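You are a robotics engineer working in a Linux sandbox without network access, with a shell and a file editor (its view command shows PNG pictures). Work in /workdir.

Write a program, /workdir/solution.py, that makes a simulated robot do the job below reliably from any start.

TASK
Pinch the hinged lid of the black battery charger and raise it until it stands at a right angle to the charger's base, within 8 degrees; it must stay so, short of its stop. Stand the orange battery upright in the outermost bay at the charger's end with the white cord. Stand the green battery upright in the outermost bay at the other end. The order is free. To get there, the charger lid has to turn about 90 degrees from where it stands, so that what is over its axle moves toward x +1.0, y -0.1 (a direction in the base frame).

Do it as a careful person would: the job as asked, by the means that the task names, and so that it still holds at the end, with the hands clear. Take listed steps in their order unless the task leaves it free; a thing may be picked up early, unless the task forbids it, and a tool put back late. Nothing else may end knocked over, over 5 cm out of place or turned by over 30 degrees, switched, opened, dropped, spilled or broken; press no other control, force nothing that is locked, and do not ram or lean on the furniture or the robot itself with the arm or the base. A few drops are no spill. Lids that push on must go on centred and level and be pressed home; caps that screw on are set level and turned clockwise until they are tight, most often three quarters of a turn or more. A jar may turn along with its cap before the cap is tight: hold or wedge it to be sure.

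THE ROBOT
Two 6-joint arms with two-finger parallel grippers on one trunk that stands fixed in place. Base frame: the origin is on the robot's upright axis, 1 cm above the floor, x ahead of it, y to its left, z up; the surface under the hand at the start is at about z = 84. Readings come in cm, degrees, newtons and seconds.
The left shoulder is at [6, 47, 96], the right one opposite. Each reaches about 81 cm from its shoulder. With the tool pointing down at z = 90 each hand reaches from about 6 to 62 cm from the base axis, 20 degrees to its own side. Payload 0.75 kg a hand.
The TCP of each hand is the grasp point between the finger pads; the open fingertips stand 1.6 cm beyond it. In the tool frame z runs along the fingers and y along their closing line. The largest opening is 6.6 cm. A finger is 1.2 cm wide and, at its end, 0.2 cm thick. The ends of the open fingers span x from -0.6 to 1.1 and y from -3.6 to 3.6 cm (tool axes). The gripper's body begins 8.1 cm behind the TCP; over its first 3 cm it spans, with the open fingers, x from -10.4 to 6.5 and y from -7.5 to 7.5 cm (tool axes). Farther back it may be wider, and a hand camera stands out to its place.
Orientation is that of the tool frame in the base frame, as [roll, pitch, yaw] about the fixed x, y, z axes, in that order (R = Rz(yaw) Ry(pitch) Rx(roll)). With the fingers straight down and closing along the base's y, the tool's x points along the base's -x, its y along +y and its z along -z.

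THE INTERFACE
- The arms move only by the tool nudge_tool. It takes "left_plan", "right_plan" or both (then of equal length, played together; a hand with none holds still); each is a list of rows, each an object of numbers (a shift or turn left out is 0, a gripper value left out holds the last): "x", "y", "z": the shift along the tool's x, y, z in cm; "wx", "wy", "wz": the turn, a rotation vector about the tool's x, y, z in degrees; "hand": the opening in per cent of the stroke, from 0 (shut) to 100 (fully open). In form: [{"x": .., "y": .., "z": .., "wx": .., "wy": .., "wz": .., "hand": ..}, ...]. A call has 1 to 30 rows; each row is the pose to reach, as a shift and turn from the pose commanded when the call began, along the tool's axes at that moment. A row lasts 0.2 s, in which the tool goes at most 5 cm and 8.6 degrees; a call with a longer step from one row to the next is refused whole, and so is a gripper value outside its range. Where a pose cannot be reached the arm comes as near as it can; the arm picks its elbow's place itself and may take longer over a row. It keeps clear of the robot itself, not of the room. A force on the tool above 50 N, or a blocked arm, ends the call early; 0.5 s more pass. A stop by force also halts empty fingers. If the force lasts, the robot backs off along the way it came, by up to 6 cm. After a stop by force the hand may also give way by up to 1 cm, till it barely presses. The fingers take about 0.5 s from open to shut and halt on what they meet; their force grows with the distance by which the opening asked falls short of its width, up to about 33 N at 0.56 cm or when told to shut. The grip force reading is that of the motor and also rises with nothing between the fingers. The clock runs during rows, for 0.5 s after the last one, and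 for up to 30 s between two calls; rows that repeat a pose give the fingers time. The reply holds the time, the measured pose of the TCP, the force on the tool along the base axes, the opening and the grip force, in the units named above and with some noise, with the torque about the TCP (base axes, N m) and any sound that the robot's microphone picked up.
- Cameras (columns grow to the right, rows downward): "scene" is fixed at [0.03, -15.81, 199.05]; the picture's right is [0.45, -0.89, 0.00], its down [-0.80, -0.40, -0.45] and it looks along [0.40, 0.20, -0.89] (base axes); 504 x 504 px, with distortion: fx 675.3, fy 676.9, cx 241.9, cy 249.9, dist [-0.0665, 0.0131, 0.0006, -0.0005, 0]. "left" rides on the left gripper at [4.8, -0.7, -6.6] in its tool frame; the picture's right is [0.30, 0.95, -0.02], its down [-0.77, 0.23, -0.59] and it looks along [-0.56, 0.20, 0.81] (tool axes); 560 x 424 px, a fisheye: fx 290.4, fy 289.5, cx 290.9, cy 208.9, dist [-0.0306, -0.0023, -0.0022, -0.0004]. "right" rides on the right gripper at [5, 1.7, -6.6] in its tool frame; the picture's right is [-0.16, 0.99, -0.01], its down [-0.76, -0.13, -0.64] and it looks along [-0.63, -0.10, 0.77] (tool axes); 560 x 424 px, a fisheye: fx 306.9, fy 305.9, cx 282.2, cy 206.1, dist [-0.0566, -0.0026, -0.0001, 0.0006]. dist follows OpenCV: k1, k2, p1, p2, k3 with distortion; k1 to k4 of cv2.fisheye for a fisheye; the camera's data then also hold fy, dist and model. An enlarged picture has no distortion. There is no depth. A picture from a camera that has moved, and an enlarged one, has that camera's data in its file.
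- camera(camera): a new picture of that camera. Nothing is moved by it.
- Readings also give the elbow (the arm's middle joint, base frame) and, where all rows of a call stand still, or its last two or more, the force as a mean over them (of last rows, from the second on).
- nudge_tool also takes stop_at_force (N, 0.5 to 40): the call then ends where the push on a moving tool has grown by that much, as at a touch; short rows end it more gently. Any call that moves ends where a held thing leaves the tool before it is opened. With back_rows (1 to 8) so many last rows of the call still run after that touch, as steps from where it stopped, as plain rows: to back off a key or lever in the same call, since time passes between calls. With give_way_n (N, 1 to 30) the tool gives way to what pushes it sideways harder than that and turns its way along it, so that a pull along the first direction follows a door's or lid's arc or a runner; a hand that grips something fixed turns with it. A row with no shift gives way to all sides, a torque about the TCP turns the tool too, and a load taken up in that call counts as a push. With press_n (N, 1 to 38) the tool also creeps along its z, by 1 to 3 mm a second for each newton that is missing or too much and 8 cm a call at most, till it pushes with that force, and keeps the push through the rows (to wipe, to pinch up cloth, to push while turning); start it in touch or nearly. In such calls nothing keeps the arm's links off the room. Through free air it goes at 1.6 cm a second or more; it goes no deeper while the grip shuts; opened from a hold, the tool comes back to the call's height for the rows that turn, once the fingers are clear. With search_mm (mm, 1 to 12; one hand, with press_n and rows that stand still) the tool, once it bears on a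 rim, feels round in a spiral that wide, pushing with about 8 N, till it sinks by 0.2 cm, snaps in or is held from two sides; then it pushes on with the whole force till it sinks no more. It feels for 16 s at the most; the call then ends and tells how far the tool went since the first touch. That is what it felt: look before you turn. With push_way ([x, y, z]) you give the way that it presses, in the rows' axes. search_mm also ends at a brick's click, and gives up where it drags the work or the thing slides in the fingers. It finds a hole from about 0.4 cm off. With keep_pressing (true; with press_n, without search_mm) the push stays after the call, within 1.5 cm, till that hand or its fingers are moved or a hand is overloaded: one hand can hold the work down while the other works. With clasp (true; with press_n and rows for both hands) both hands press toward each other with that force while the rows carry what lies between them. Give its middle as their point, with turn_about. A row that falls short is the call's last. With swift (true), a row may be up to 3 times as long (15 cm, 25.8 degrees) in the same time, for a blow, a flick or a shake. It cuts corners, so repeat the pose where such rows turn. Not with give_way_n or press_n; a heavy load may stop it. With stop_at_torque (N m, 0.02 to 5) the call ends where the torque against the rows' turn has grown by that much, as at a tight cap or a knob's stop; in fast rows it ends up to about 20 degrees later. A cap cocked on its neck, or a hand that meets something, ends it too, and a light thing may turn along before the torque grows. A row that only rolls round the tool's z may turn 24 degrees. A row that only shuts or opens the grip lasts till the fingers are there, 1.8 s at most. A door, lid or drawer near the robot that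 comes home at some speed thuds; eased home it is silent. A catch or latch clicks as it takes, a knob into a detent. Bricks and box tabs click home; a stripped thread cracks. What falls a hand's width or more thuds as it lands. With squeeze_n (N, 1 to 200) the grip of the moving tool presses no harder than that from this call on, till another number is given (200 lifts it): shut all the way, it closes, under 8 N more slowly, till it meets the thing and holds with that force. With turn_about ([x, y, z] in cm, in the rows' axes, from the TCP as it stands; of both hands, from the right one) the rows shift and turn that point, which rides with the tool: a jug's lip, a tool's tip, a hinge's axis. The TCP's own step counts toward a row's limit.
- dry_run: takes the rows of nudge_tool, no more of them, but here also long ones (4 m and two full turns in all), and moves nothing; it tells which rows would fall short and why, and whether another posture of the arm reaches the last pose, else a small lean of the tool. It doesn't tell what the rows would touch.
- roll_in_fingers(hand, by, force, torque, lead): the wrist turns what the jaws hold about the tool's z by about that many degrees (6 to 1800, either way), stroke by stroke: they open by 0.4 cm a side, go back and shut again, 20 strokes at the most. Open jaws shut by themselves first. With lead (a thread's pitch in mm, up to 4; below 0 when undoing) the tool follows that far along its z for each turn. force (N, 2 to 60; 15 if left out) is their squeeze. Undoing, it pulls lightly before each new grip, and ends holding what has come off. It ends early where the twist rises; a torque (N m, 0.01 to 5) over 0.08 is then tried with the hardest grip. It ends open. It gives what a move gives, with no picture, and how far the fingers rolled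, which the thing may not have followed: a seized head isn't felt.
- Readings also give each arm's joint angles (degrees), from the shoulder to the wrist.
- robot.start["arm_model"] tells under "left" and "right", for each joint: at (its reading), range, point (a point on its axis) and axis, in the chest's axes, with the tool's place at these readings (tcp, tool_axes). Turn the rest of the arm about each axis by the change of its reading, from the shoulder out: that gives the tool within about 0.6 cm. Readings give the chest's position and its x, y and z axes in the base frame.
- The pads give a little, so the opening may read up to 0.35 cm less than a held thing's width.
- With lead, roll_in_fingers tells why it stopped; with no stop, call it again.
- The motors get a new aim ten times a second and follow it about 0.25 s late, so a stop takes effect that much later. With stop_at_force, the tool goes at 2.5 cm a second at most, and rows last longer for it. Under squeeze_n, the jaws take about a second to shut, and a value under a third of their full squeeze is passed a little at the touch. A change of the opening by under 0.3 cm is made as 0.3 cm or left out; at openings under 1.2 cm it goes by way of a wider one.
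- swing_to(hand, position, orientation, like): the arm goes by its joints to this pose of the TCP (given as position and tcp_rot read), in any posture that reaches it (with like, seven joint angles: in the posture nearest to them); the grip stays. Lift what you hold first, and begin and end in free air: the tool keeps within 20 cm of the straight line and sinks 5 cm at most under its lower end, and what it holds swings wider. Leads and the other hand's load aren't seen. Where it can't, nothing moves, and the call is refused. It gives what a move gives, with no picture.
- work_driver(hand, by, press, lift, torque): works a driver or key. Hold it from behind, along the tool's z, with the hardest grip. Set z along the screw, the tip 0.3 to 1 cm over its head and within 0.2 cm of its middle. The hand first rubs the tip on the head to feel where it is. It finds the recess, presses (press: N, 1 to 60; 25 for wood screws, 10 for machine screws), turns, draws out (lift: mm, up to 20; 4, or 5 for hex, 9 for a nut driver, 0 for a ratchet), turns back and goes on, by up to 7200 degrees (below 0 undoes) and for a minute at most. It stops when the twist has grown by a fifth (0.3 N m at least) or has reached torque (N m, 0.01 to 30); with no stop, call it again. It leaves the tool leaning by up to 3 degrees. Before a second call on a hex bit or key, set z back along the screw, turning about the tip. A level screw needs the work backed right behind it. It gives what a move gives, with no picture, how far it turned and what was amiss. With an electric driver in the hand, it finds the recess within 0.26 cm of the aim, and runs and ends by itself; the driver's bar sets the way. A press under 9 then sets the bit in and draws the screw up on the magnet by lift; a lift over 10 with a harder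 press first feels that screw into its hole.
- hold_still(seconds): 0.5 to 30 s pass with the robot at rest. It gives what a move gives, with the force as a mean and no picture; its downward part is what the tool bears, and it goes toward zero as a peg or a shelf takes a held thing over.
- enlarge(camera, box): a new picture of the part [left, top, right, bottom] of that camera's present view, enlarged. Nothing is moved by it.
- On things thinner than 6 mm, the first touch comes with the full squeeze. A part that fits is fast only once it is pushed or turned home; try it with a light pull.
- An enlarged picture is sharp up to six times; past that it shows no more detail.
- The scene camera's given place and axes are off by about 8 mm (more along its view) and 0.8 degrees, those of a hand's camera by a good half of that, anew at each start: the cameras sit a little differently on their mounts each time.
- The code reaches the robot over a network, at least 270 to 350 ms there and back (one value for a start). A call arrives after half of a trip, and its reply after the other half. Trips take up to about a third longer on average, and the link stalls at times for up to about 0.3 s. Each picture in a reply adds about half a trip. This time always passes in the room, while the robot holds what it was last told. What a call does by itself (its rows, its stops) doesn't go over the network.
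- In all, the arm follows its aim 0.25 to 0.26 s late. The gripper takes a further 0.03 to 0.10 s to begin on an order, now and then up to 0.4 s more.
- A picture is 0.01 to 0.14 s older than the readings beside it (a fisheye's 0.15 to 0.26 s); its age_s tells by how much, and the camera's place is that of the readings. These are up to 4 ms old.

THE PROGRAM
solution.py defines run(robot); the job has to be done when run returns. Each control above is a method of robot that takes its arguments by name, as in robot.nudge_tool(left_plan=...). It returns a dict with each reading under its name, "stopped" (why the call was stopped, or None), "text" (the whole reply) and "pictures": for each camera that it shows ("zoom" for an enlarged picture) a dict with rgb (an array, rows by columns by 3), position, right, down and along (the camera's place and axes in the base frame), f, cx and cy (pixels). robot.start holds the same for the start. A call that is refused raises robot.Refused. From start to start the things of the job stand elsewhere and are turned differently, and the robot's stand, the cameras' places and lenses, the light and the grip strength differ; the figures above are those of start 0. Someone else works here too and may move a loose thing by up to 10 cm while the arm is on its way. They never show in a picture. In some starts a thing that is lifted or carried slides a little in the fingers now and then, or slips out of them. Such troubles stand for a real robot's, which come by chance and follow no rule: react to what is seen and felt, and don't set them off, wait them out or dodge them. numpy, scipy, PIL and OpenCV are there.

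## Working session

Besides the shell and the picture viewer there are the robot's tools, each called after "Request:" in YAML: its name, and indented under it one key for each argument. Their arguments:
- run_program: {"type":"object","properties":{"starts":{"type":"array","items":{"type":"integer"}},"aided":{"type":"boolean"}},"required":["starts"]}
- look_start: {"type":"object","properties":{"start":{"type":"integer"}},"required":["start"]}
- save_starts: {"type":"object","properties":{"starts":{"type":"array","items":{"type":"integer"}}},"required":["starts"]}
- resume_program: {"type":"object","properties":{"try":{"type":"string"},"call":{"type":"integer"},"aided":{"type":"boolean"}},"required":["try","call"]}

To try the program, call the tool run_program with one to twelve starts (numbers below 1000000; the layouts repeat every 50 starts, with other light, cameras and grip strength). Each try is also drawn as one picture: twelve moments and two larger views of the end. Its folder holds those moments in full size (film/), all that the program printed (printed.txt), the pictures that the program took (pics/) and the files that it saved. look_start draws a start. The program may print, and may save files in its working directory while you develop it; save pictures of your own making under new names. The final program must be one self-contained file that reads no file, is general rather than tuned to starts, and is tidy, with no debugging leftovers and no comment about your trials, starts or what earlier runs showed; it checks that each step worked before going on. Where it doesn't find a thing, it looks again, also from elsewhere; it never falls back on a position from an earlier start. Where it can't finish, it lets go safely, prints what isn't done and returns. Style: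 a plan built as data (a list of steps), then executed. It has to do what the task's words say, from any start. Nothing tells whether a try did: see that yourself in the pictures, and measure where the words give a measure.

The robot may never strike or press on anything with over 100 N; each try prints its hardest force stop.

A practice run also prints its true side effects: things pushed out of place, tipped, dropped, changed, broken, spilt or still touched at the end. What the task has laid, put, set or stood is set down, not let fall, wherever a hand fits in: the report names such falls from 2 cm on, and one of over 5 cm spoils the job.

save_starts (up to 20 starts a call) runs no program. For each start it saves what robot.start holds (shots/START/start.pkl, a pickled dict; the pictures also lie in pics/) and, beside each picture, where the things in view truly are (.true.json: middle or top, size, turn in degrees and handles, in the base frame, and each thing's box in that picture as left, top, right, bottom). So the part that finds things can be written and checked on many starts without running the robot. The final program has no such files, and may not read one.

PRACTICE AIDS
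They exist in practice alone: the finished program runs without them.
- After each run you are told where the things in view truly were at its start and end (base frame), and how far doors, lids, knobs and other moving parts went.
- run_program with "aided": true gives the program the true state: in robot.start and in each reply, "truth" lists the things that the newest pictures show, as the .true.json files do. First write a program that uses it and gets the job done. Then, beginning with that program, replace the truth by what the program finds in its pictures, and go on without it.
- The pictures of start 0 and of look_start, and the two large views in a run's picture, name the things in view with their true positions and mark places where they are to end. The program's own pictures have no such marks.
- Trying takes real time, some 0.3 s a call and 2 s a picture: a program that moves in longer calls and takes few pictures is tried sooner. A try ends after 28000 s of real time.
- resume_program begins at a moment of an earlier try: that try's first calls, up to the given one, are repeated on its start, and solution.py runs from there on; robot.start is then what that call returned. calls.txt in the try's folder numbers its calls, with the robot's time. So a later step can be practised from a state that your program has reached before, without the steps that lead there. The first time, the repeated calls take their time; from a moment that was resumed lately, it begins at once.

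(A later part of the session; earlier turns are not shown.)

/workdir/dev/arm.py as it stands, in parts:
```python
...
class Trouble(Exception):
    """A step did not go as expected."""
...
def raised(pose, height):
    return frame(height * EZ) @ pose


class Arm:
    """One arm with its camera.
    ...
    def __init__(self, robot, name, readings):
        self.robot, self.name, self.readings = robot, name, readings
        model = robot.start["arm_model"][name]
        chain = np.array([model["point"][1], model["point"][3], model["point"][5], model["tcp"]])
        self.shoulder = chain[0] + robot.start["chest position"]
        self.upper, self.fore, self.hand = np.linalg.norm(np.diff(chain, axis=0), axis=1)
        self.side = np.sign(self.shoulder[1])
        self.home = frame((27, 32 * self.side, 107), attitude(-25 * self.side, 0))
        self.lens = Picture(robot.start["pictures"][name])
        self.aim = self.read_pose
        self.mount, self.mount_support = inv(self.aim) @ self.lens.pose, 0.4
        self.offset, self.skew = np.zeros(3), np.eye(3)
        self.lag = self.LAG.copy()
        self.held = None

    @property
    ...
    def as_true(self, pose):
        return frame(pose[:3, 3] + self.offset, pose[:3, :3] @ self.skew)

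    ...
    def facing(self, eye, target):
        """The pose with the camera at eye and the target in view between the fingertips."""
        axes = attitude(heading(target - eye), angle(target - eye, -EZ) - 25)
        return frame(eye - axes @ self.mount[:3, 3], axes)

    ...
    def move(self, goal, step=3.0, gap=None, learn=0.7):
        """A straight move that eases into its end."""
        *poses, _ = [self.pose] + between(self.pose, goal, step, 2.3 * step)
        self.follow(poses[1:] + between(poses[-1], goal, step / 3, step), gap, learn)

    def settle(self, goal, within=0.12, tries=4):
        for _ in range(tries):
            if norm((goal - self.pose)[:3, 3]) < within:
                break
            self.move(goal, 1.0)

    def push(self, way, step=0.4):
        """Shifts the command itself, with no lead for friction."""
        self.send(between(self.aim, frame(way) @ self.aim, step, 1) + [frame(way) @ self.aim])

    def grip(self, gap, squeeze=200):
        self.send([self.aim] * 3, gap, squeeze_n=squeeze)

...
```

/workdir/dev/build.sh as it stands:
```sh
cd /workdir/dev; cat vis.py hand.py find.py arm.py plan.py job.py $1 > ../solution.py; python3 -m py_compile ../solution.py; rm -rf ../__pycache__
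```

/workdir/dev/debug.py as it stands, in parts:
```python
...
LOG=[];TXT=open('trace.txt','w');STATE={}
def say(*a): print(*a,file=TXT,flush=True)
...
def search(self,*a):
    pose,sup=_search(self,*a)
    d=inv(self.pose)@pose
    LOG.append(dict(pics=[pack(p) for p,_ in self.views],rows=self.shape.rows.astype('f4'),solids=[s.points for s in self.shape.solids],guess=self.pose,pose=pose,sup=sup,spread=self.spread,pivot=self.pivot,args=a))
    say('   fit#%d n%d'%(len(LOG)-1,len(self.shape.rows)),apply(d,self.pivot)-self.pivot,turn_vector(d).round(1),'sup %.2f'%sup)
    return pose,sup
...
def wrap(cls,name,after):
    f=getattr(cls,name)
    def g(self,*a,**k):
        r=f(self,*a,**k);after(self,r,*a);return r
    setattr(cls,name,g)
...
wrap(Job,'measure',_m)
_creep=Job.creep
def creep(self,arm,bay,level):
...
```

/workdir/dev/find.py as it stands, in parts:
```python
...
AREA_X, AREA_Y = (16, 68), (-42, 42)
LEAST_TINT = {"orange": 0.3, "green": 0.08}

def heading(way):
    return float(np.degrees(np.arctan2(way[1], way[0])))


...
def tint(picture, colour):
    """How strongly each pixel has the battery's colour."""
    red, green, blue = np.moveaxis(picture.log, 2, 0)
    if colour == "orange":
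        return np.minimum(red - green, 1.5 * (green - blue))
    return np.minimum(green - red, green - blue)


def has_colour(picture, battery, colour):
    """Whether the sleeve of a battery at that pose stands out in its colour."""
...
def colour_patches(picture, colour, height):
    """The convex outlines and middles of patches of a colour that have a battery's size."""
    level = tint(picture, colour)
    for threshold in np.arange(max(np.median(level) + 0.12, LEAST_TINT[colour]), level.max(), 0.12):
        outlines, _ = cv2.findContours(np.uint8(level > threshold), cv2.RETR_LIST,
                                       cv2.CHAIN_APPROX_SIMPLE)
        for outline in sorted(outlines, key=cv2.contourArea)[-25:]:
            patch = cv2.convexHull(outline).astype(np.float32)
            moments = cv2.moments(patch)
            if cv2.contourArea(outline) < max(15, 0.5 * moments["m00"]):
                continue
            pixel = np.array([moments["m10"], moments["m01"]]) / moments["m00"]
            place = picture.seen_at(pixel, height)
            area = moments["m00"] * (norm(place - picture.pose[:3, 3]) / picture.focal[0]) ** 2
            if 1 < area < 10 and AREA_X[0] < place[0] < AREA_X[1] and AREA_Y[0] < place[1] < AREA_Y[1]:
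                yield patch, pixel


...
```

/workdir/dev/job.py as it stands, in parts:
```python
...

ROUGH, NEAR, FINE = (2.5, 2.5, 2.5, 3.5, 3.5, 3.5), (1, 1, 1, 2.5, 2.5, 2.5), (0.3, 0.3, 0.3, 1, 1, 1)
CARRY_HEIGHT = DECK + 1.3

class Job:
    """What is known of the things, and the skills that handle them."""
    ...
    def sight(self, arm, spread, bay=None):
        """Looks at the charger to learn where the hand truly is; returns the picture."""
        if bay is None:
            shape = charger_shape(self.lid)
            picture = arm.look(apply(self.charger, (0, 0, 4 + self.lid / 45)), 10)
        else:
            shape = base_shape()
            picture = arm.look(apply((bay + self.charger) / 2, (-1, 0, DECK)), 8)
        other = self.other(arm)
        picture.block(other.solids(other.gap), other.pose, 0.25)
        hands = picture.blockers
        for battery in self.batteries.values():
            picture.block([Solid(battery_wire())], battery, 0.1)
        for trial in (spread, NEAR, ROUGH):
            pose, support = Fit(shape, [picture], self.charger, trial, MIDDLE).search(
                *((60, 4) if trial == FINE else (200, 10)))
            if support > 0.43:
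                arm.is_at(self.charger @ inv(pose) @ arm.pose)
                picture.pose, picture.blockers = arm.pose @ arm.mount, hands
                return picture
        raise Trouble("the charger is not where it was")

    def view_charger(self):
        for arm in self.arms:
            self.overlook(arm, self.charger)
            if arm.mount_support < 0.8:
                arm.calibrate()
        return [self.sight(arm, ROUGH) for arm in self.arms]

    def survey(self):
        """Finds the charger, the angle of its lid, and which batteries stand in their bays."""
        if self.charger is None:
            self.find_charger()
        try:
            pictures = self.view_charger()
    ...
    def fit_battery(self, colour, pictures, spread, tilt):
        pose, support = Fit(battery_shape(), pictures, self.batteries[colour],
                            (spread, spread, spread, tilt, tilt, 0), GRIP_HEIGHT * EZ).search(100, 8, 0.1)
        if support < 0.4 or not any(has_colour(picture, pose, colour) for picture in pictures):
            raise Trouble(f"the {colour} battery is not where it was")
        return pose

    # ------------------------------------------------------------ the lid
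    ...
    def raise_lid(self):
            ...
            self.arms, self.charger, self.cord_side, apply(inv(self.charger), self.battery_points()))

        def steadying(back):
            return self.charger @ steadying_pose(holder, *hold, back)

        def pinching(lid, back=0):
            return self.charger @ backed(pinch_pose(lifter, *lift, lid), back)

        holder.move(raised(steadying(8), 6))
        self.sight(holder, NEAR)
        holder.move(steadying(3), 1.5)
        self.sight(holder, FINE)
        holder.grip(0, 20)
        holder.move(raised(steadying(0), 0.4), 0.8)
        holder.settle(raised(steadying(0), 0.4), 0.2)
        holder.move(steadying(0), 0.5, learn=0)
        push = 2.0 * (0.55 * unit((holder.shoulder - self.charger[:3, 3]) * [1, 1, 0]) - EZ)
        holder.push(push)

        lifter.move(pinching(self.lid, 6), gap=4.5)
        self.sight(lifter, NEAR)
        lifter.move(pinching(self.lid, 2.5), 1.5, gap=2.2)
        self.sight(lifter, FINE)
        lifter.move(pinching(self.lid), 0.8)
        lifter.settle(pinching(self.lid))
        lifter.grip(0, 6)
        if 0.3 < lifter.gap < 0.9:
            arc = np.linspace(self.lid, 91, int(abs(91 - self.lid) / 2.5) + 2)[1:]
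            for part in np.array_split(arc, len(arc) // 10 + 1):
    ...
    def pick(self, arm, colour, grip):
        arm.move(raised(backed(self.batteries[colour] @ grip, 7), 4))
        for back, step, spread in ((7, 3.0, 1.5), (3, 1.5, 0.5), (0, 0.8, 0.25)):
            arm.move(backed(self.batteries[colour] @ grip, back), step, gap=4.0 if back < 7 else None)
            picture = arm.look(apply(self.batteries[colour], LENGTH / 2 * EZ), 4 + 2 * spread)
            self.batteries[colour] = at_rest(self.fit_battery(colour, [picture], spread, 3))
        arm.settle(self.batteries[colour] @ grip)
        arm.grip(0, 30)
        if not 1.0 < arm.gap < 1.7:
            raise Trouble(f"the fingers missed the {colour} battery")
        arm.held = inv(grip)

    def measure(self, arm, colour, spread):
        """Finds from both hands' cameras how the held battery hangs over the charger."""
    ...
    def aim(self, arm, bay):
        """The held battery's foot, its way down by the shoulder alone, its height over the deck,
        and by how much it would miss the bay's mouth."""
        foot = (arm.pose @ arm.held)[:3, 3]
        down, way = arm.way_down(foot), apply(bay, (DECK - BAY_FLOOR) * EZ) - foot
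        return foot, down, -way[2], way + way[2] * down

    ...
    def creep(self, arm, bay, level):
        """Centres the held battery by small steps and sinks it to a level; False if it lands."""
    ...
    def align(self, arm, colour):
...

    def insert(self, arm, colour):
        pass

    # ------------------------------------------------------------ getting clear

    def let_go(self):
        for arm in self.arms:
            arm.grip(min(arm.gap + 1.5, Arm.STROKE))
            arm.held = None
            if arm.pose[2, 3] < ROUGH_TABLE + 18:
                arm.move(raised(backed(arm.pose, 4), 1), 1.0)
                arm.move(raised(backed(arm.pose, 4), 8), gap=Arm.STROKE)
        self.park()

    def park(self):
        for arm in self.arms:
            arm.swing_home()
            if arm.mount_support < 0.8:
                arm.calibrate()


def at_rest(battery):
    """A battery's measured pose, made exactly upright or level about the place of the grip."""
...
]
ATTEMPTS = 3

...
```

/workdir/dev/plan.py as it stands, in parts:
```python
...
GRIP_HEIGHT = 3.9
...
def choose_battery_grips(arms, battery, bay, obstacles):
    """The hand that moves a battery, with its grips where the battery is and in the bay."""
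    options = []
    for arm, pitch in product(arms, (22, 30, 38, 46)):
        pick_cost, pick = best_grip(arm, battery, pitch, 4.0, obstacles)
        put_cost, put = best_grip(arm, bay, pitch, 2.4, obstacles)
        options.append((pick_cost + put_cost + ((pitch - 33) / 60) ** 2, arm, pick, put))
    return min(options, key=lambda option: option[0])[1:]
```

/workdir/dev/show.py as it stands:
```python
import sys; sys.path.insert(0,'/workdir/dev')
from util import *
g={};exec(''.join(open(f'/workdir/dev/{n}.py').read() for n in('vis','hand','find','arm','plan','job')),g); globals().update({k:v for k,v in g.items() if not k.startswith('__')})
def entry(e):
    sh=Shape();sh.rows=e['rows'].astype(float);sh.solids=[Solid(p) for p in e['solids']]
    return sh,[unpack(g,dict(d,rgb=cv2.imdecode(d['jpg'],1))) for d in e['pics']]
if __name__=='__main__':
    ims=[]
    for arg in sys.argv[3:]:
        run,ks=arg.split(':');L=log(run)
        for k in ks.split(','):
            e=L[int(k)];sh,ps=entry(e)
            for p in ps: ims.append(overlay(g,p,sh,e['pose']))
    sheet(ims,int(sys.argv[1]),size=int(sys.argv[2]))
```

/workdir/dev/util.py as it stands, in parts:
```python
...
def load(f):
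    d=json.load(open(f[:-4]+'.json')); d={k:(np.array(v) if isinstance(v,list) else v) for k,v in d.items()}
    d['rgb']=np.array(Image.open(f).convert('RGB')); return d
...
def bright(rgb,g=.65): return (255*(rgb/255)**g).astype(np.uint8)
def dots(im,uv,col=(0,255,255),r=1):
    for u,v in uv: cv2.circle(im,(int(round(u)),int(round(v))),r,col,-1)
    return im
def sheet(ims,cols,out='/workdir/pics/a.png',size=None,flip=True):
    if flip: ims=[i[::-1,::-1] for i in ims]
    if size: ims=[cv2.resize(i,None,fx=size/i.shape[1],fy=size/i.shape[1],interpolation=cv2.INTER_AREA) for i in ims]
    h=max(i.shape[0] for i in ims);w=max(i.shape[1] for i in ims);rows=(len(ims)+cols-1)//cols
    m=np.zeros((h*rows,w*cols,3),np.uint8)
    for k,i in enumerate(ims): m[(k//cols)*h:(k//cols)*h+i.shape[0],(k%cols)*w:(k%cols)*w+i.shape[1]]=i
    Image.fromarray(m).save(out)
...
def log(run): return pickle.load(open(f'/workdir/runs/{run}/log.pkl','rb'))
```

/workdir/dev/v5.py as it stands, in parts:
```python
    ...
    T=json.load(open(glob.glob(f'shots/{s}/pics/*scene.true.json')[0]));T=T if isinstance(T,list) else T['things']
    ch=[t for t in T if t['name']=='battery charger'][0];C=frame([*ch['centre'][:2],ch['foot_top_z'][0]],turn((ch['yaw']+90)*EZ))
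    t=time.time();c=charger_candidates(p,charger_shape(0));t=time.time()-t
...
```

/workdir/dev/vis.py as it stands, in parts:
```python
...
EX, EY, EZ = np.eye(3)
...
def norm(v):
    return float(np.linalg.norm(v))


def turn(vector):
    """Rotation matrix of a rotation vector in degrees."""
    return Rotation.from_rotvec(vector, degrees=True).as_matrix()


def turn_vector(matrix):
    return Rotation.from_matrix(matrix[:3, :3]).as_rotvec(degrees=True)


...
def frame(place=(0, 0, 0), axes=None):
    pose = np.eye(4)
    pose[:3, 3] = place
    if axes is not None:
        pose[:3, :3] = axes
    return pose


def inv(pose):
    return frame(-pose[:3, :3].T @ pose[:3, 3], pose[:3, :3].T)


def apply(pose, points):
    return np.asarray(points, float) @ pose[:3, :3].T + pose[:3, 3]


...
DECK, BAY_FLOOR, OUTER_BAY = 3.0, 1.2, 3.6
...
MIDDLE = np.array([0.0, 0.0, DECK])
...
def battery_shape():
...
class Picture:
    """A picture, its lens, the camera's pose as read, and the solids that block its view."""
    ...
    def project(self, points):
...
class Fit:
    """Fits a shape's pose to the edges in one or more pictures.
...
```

```bash
cd /workdir && cat > /tmp/a.py <<'E'
import sys; sys.path.insert(0,'/workdir/dev')
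from show import *
G=[];O=[];names=Counter()
for s in range(40):
  for cam in ('scene','left','right'):
    p=Picture(load(f'shots/{s}/pics/000_{cam}.png'));T=json.load(open(f'shots/{s}/pics/000_{cam}.true.json'))['things']
    if cam=='scene': names.update(t['name'] for t in T); ch=[t for t in T if t['name']=='battery charger'][0]
    for t in T:
        if t['name']=='rechargeable battery' and 'box' in t:
            l,tp,r,b=t['box'];c=p.log[tp:b,l:r].reshape(-1,3)
            if len(c)<20: continue
            R,Gr,B=c.T
            k=np.argmax(np.minimum(Gr-R+.2,Gr-(R+B)/2));k2=np.argmax(np.minimum(R-Gr,1.5*(Gr-B)))
            if t['centre'][1]>ch['centre'][1]+2: G.append((s,cam,round(float(Gr[k]-R[k]),2),round(float(Gr[k]-B[k]),2)))
            else: O.append((s,cam,round(float(R[k2]-Gr[k2]),2),round(float(Gr[k2]-B[k2]),2),round(float(np.median(np.minimum(R-Gr,1.5*(Gr-B)))),2)))
print(names);print(len(G),sorted(G,key=lambda x:x[2])[:14]);print(sorted(G,key=lambda x:x[3])[:14]);print(np.percentile([x[2:] for x in G],[10,50,90],axis=0))
print(len(O),sorted(O,key=lambda x:x[2])[:14]);print(np.percentile([x[2:] for x in O],[10,50,90],axis=0))
E
python3 /tmp/a.py
```

```text
Counter({'rechargeable battery': 80, 'charger lid': 40, 'battery charger cord': 40, 'battery charger': 40, 'battery charger plug': 40, 'torch crank': 39, 'torch switch': 36, 'dynamo torch': 36, 'first charger bay': 35, 'fourth charger bay': 31, 'soap flaker crank': 22, 'linen napkin': 16, 'stain spray trigger': 1, 'water pitcher': 1, 'scrubbing brush': 1})
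114 [(22, 'scene', -0.07, 0.31), (20, 'scene', -0.06, 0.68), (2, 'scene', -0.01, 0.39), (25, 'scene', 0.01, 0.51), (10, 'scene', 0.02, 0.66), (3, 'left', 0.04, 0.62), (33, 'scene', 0.04, 0.56), (4, 'scene', 0.05, 0.47), (38, 'scene', 0.06, 0.71), (19, 'left', 0.07, 0.59), (20, 'left', 0.07, 0.81), (30, 'scene', 0.07, 0.9), (30, 'left', 0.07, 0.55), (32, 'scene', 0.07, 0.47)]
[(22, 'scene', -0.07, 0.31), (2, 'scene', -0.01, 0.39), (4, 'scene', 0.05, 0.47), (16, 'scene', 0.08, 0.47), (32, 'scene', 0.07, 0.47), (25, 'scene', 0.01, 0.51), (26, 'scene', 0.13, 0.53), (30, 'left', 0.07, 0.55), (3, 'scene', 0.2, 0.56), (33, 'scene', 0.04, 0.56), (1, 'scene', 0.15, 0.58), (13, 'scene', 0.28, 0.58), (19, 'left', 0.07, 0.59), (35, 'scene', 0.08, 0.61)]
[[0.07 0.58]
 [0.34 0.83]
 [0.47 1.01]]
113 [(24, 'scene', 0.3, 0.44, 0.07), (33, 'scene', 0.35, 0.26, 0.15), (1, 'scene', 0.37, 0.45, 0.15), (6, 'scene', 0.38, 0.65, 0.12), (8, 'scene', 0.48, 0.7, 0.15), (12, 'scene', 0.48, 0.38, 0.2), (26, 'scene', 0.5, 0.37, 0.15), (29, 'right', 0.52, 0.59, 0.1), (9, 'scene', 0.54, 0.53, 0.15), (36, 'scene', 0.57, 0.74, 0.11), (20, 'left', 0.58, 0.45, 0.3), (18, 'left', 0.59, 0.8, 0.23), (5, 'scene', 0.6, 0.9, 0.13), (29, 'scene', 0.6, 0.54, 0.18)]
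[[0.59 0.59 0.15]
 [0.78 0.99 0.28]
 [0.93 1.7  0.38]]
```

```bash
cd /workdir && cat > /tmp/a.py <<'E'
import sys; sys.path.insert(0,'/workdir/dev')
from show import *
ims=[]
for s in range(40):
    cam='left'
    p=Picture(load(f'shots/{s}/pics/000_{cam}.png'));T=json.load(open(f'shots/{s}/pics/000_{cam}.true.json'))['things']
    B=[t for t in T if t['name']=='rechargeable battery' and 'box' in t]
    if not B: continue
    t=max(B,key=lambda t:t['centre'][1]);l,tp,r,b=t['box'];x,y=(l+r)//2,(tp+b)//2
    c=np.pad(p.rgb,((30,30),(30,30),(0,0)))[y:y+60,x:x+60][::-1,::-1];c=cv2.resize(c,None,fx=2.4,fy=2.4);cv2.putText(c,str(s),(2,14),0,.5,(0,255,255));ims.append(c)
sheet(ims,10,flip=False)
E
python3 /tmp/a.py
```

```text
(no output)
```

View /workdir/pics/a.png

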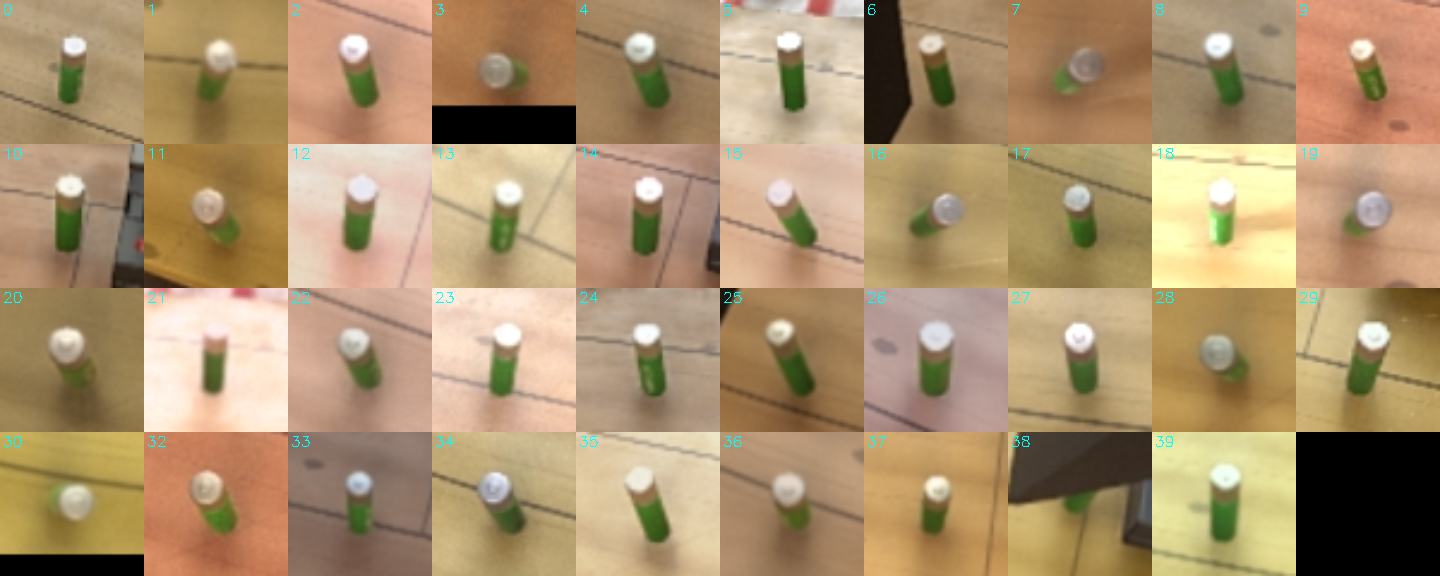

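```bash
cd /workdir && cat > /tmp/a.py <<'E'
import sys; sys.path.insert(0,'/workdir/dev')
from show import *
im=np.full((620,900,3),255,np.uint8);S=12
def px(p): return (int(450-p[1]*S),int(260-p[0]*S))
for s in range(40):
    T={}
    for cam in ('scene','left','right'):
        for t in json.load(open(f'shots/{s}/pics/000_{cam}.true.json'))['things']: T[t['name'],tuple(t.get('centre',[]))]=t
    T=list(T.values());ch=[t for t in T if t['name']=='battery charger'][0];lid=[t for t in T if t['name']=='charger lid'][0]
    C=inv(frame([*ch['centre'][:2],ch['foot_top_z'][0]],turn(heading(np.subtract(lid['pivot'],lid['handles'][0]))*EZ)))
    for t in T:
        if 'centre' not in t: continue
        c=apply(C,t['centre'])
        if t['name']=='rechargeable battery': cv2.circle(im,px(c),8,(0,160,0) if c[1]>2 else (255,120,0),1);cv2.putText(im,str(s),px(c+[-.3,.6,0]),0,.33,(0,0,0))
        if t['name']=='battery charger plug': cv2.rectangle(im,px(c-1.9),px(c+1.9),(150,150,255),1)
        if t['name']=='battery charger cord': cv2.polylines(im,[np.array([px(q) for q in apply(C,t['corners'])])],True,(255,150,255),1)
        if t['name']=='dynamo torch':
            P=frame(t['centre'],turn(t['yaw']*EZ));h=np.array(t['size'])/2
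            cv2.polylines(im,[np.array([px(q) for q in apply(C@P,np.array([[1,1,0],[1,-1,0],[-1,-1,0],[-1,1,0]])*h)])],True,(200,200,0),1)
cv2.rectangle(im,px([-3.75,-5.5]),px([3.75,5.5]),(0,0,0),2)
Image.fromarray(im).save('pics/a.png')
E
python3 /tmp/a.py
```

```text
(no output)
```

View /workdir/pics/a.png

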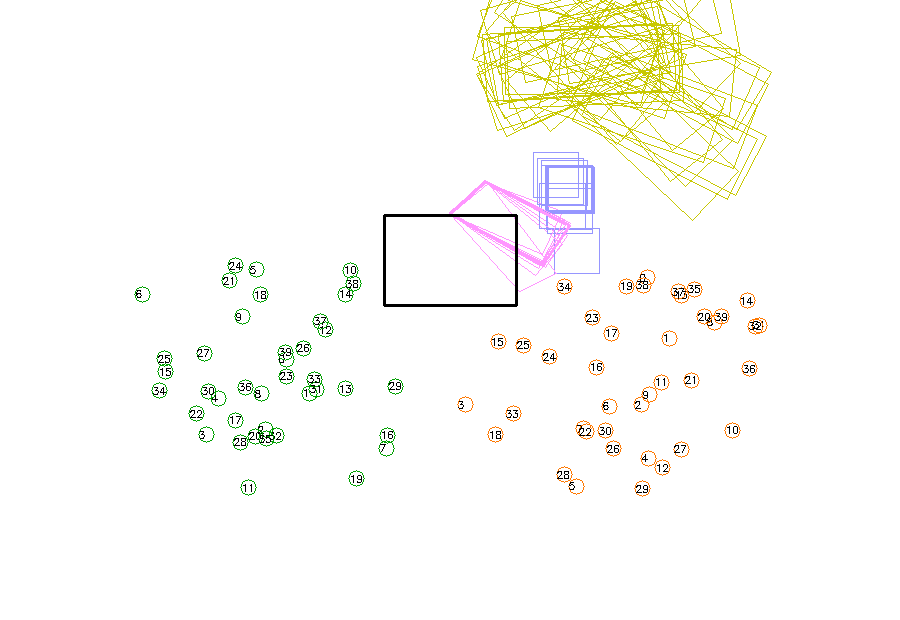

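```bash
cd /workdir && cat > /tmp/a.py <<'E'
import sys; sys.path.insert(0,'/workdir/dev')
from show import *
ims=[]
for r in ('011_start21','009_start2','011_start1'):
    L=log(r)
    for k in (3,4):
        sh,ps=entry(L[k]);p=ps[0];im=bright(p.rgb).copy()
        for side in (1,-1):
            pts=np.array([[x,5.5*side,z] for x in range(-3,4) for z in (0.5,1.5,2.5)])
            if side==(1 if k==3 else -1): dots(im,p.project(apply(inv(p.pose)@L[k]['pose'],pts)))
        ims.append(im)
sheet(ims[1::2]+ims[::2],3,size=480)
E
python3 /tmp/a.py
```

```text
(no output)
```

View /workdir/pics/a.png

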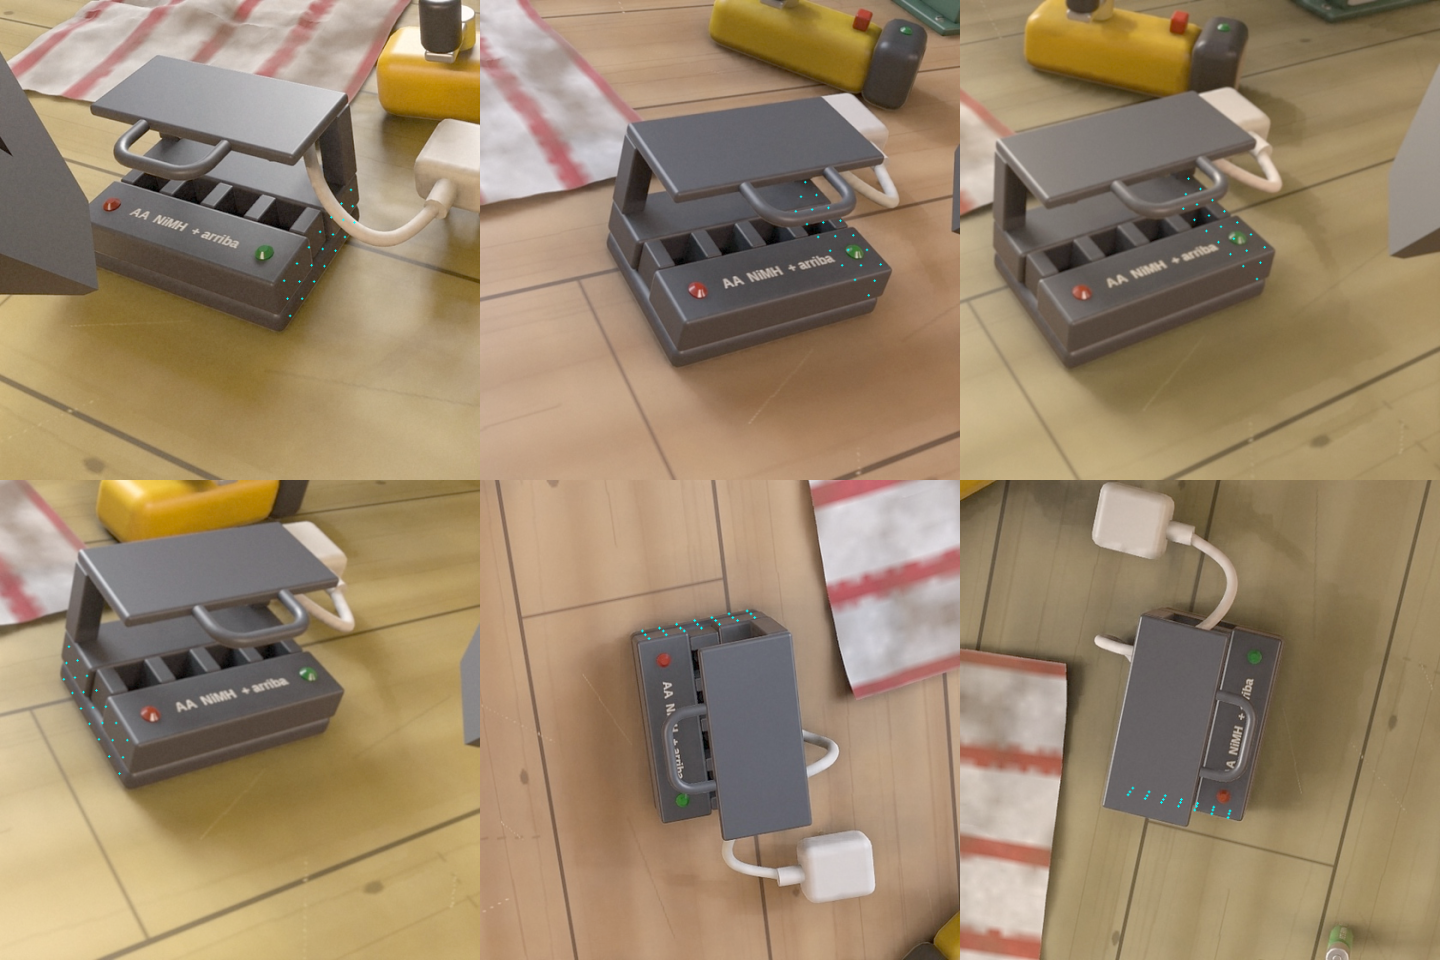

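```bash
cd /workdir/dev && python3 - <<'E'
import re
def sub(f,a,b):
    s=open(f).read(); assert s.count(a)==1,(f,a,s.count(a)); open(f,'w').write(s.replace(a,b))
sub('find.py','LEAST_TINT = {"orange": 0.3, "green": 0.08}','LEAST_TINT = {"orange": 0.3, "green": 0.15}')
sub('find.py','return np.minimum(green - red, green - blue)','return np.minimum(green - red + 0.2, green - blue - 0.1)')
sub('find.py','''np.arange(max(np.median(level) + 0.12, LEAST_TINT[colour]), level.max(), 0.12)''','''np.arange(max(np.median(level), LEAST_TINT[colour] - 0.15), level.max(), 0.08)''')
sub('find.py','if 1 < area < 10 and','if 0.7 < area < 10 and')
sub('job.py','''        for trial in (spread, NEAR, ROUGH):
            pose, support = Fit(shape, [picture], self.charger, trial, MIDDLE).search(
                *((60, 4) if trial == FINE else (200, 10)))
            if support > 0.43:
''','''        pose = self.charger
        for trial in (spread, ROUGH, NEAR):
            pose, support = Fit(shape, [picture], self.charger if trial == ROUGH else pose, trial,
                                MIDDLE).search(*EFFORT[trial])
            if support > 0.43:
''')
sub('job.py','''ROUGH, NEAR, FINE = (2.5, 2.5, 2.5, 3.5, 3.5, 3.5), (1, 1, 1, 2.5, 2.5, 2.5), (0.3, 0.3, 0.3, 1, 1, 1)
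''','''ROUGH, NEAR, FINE = (3, 3, 3, 4.5, 4.5, 4.5), (1, 1, 1, 2.5, 2.5, 2.5), (0.3, 0.3, 0.3, 1, 1, 1)
EFFORT = {ROUGH: (400, 12), NEAR: (200, 10), FINE: (60, 4)}
''')
sub('job.py','''        holder.move(raised(steadying(8), 6))
        self.sight(holder, NEAR)
''','''        eye = (raised(steadying(8), 6) @ holder.mount)[:3, 3]
        holder.move(holder.facing(eye, apply(self.charger, 2 * MIDDLE)))
        self.sight(holder, ROUGH)
''')
sub('job.py','''        lifter.move(pinching(self.lid, 6), gap=4.5)
        self.sight(lifter, NEAR)''','''        lifter.move(pinching(self.lid, 6), gap=4.5)
        self.sight(lifter, ROUGH)''')
sub('job.py','''        pose, support = Fit(battery_shape(), pictures, self.batteries[colour],
                            (spread, spread, spread, tilt, tilt, 0), GRIP_HEIGHT * EZ).search(100, 8, 0.1)
        if support < 0.4 or not any(has_colour(picture, pose, colour) for picture in pictures):
            raise Trouble(f"the {colour} battery is not where it was")
        return pose
''','''        for share in (1, 2):
            pose, support = Fit(battery_shape(), pictures, self.batteries[colour],
                                share * np.array([spread, spread, spread, tilt, tilt, 0]),
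                                GRIP_HEIGHT * EZ).search(100 * share, 8, 0.1)
            if support > 0.4 and any(has_colour(picture, pose, colour) for picture in pictures):
                return pose
        raise Trouble(f"the {colour} battery is not where it was")
''')
sub('job.py','''    def insert(self, arm, colour):
        pass
''','''    def insert(self, arm, colour):
        bay = self.bay(colour)
        for _ in range(5):
            self.align(arm, colour)
            self.creep(arm, bay, -0.35)
            for _ in range(4):
                self.measure(arm, colour, FINE)
                _, _, height, miss = self.aim(arm, bay)
                if height > -0.2 or norm(miss) > 0.4:
                    break
                if height < -1.3:
                    return
                arm.move(raised(arm.pose, BAY_FLOOR - DECK - height), 0.4, learn=0)
            self.withdraw(arm, bay)
        raise Trouble(f"the {colour} battery does not go into its bay")

    def withdraw(self, arm, bay):
        arm.move(raised(arm.pose, 1.2 - self.aim(arm, bay)[2]), 0.5)
        for _ in range(5):
            if self.aim(arm, bay)[2] < 0.6:
                arm.push(0.4 * EZ)
''')
sub('job.py','''        arm.held = inv(grip)
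''','''        arm.held, arm.origin = inv(grip), arm.read_pose
''')
sub('arm.py','        self.held = None\n','        self.held, self.origin = None, None\n')
sub('job.py','''        for arm in self.arms:
            arm.grip(min(arm.gap + 1.5, Arm.STROKE))
''','''        for arm in self.arms:
            if arm.held is not None and arm.gap > 1.0:
                foot = (inv(self.charger) @ arm.pose @ arm.held)[:3, 3]
                if foot[2] > DECK - 0.6:
                    origin = arm.as_true(arm.origin)
                    arm.move(raised(arm.pose, CARRY_HEIGHT - foot[2]), 1.0)
                    arm.move(raised(origin, CARRY_HEIGHT), 2.0)
                    arm.move(origin, 0.6)
                    arm.settle(origin)
            arm.grip(min(arm.gap + 1.5, Arm.STROKE))
''')
sub('plan.py','''        options.append((pick_cost + put_cost + ((pitch - 33) / 60) ** 2, arm, pick, put))''','''        reach = norm(battery[:3, 3] - arm.shoulder) + norm(bay[:3, 3] - arm.shoulder)
        options.append((pick_cost + put_cost + ((pitch - 33) / 60) ** 2 + reach / 100, arm, pick, put))''')
sub('job.py','ATTEMPTS = 3','ATTEMPTS = 3')
s=open('debug.py').read()
s=s.replace("_creep=Job.creep","""def _s(j,r,a,*_):
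    LOG[-1].update(arm=a.name,read=a.read_pose,true=a.pose,charger=j.charger,mount=a.mount,joints=a.readings[a.name+'_joint angles'],lid=j.lid)
    say('  sight',a.name,a.offset,turn_vector(a.skew).round(1))
wrap(Job,'sight',_s)
_lg=Job.let_go
def lg(self): 
    import sys;say('TROUBLE t',self.arms[0].readings['t'],sys.exc_info()[1]);_lg(self)
Job.let_go=lg
_creep=Job.creep""")
open('debug.py','w').write(s)
E
sh build.sh debug.py
```

```text
(no output)
```

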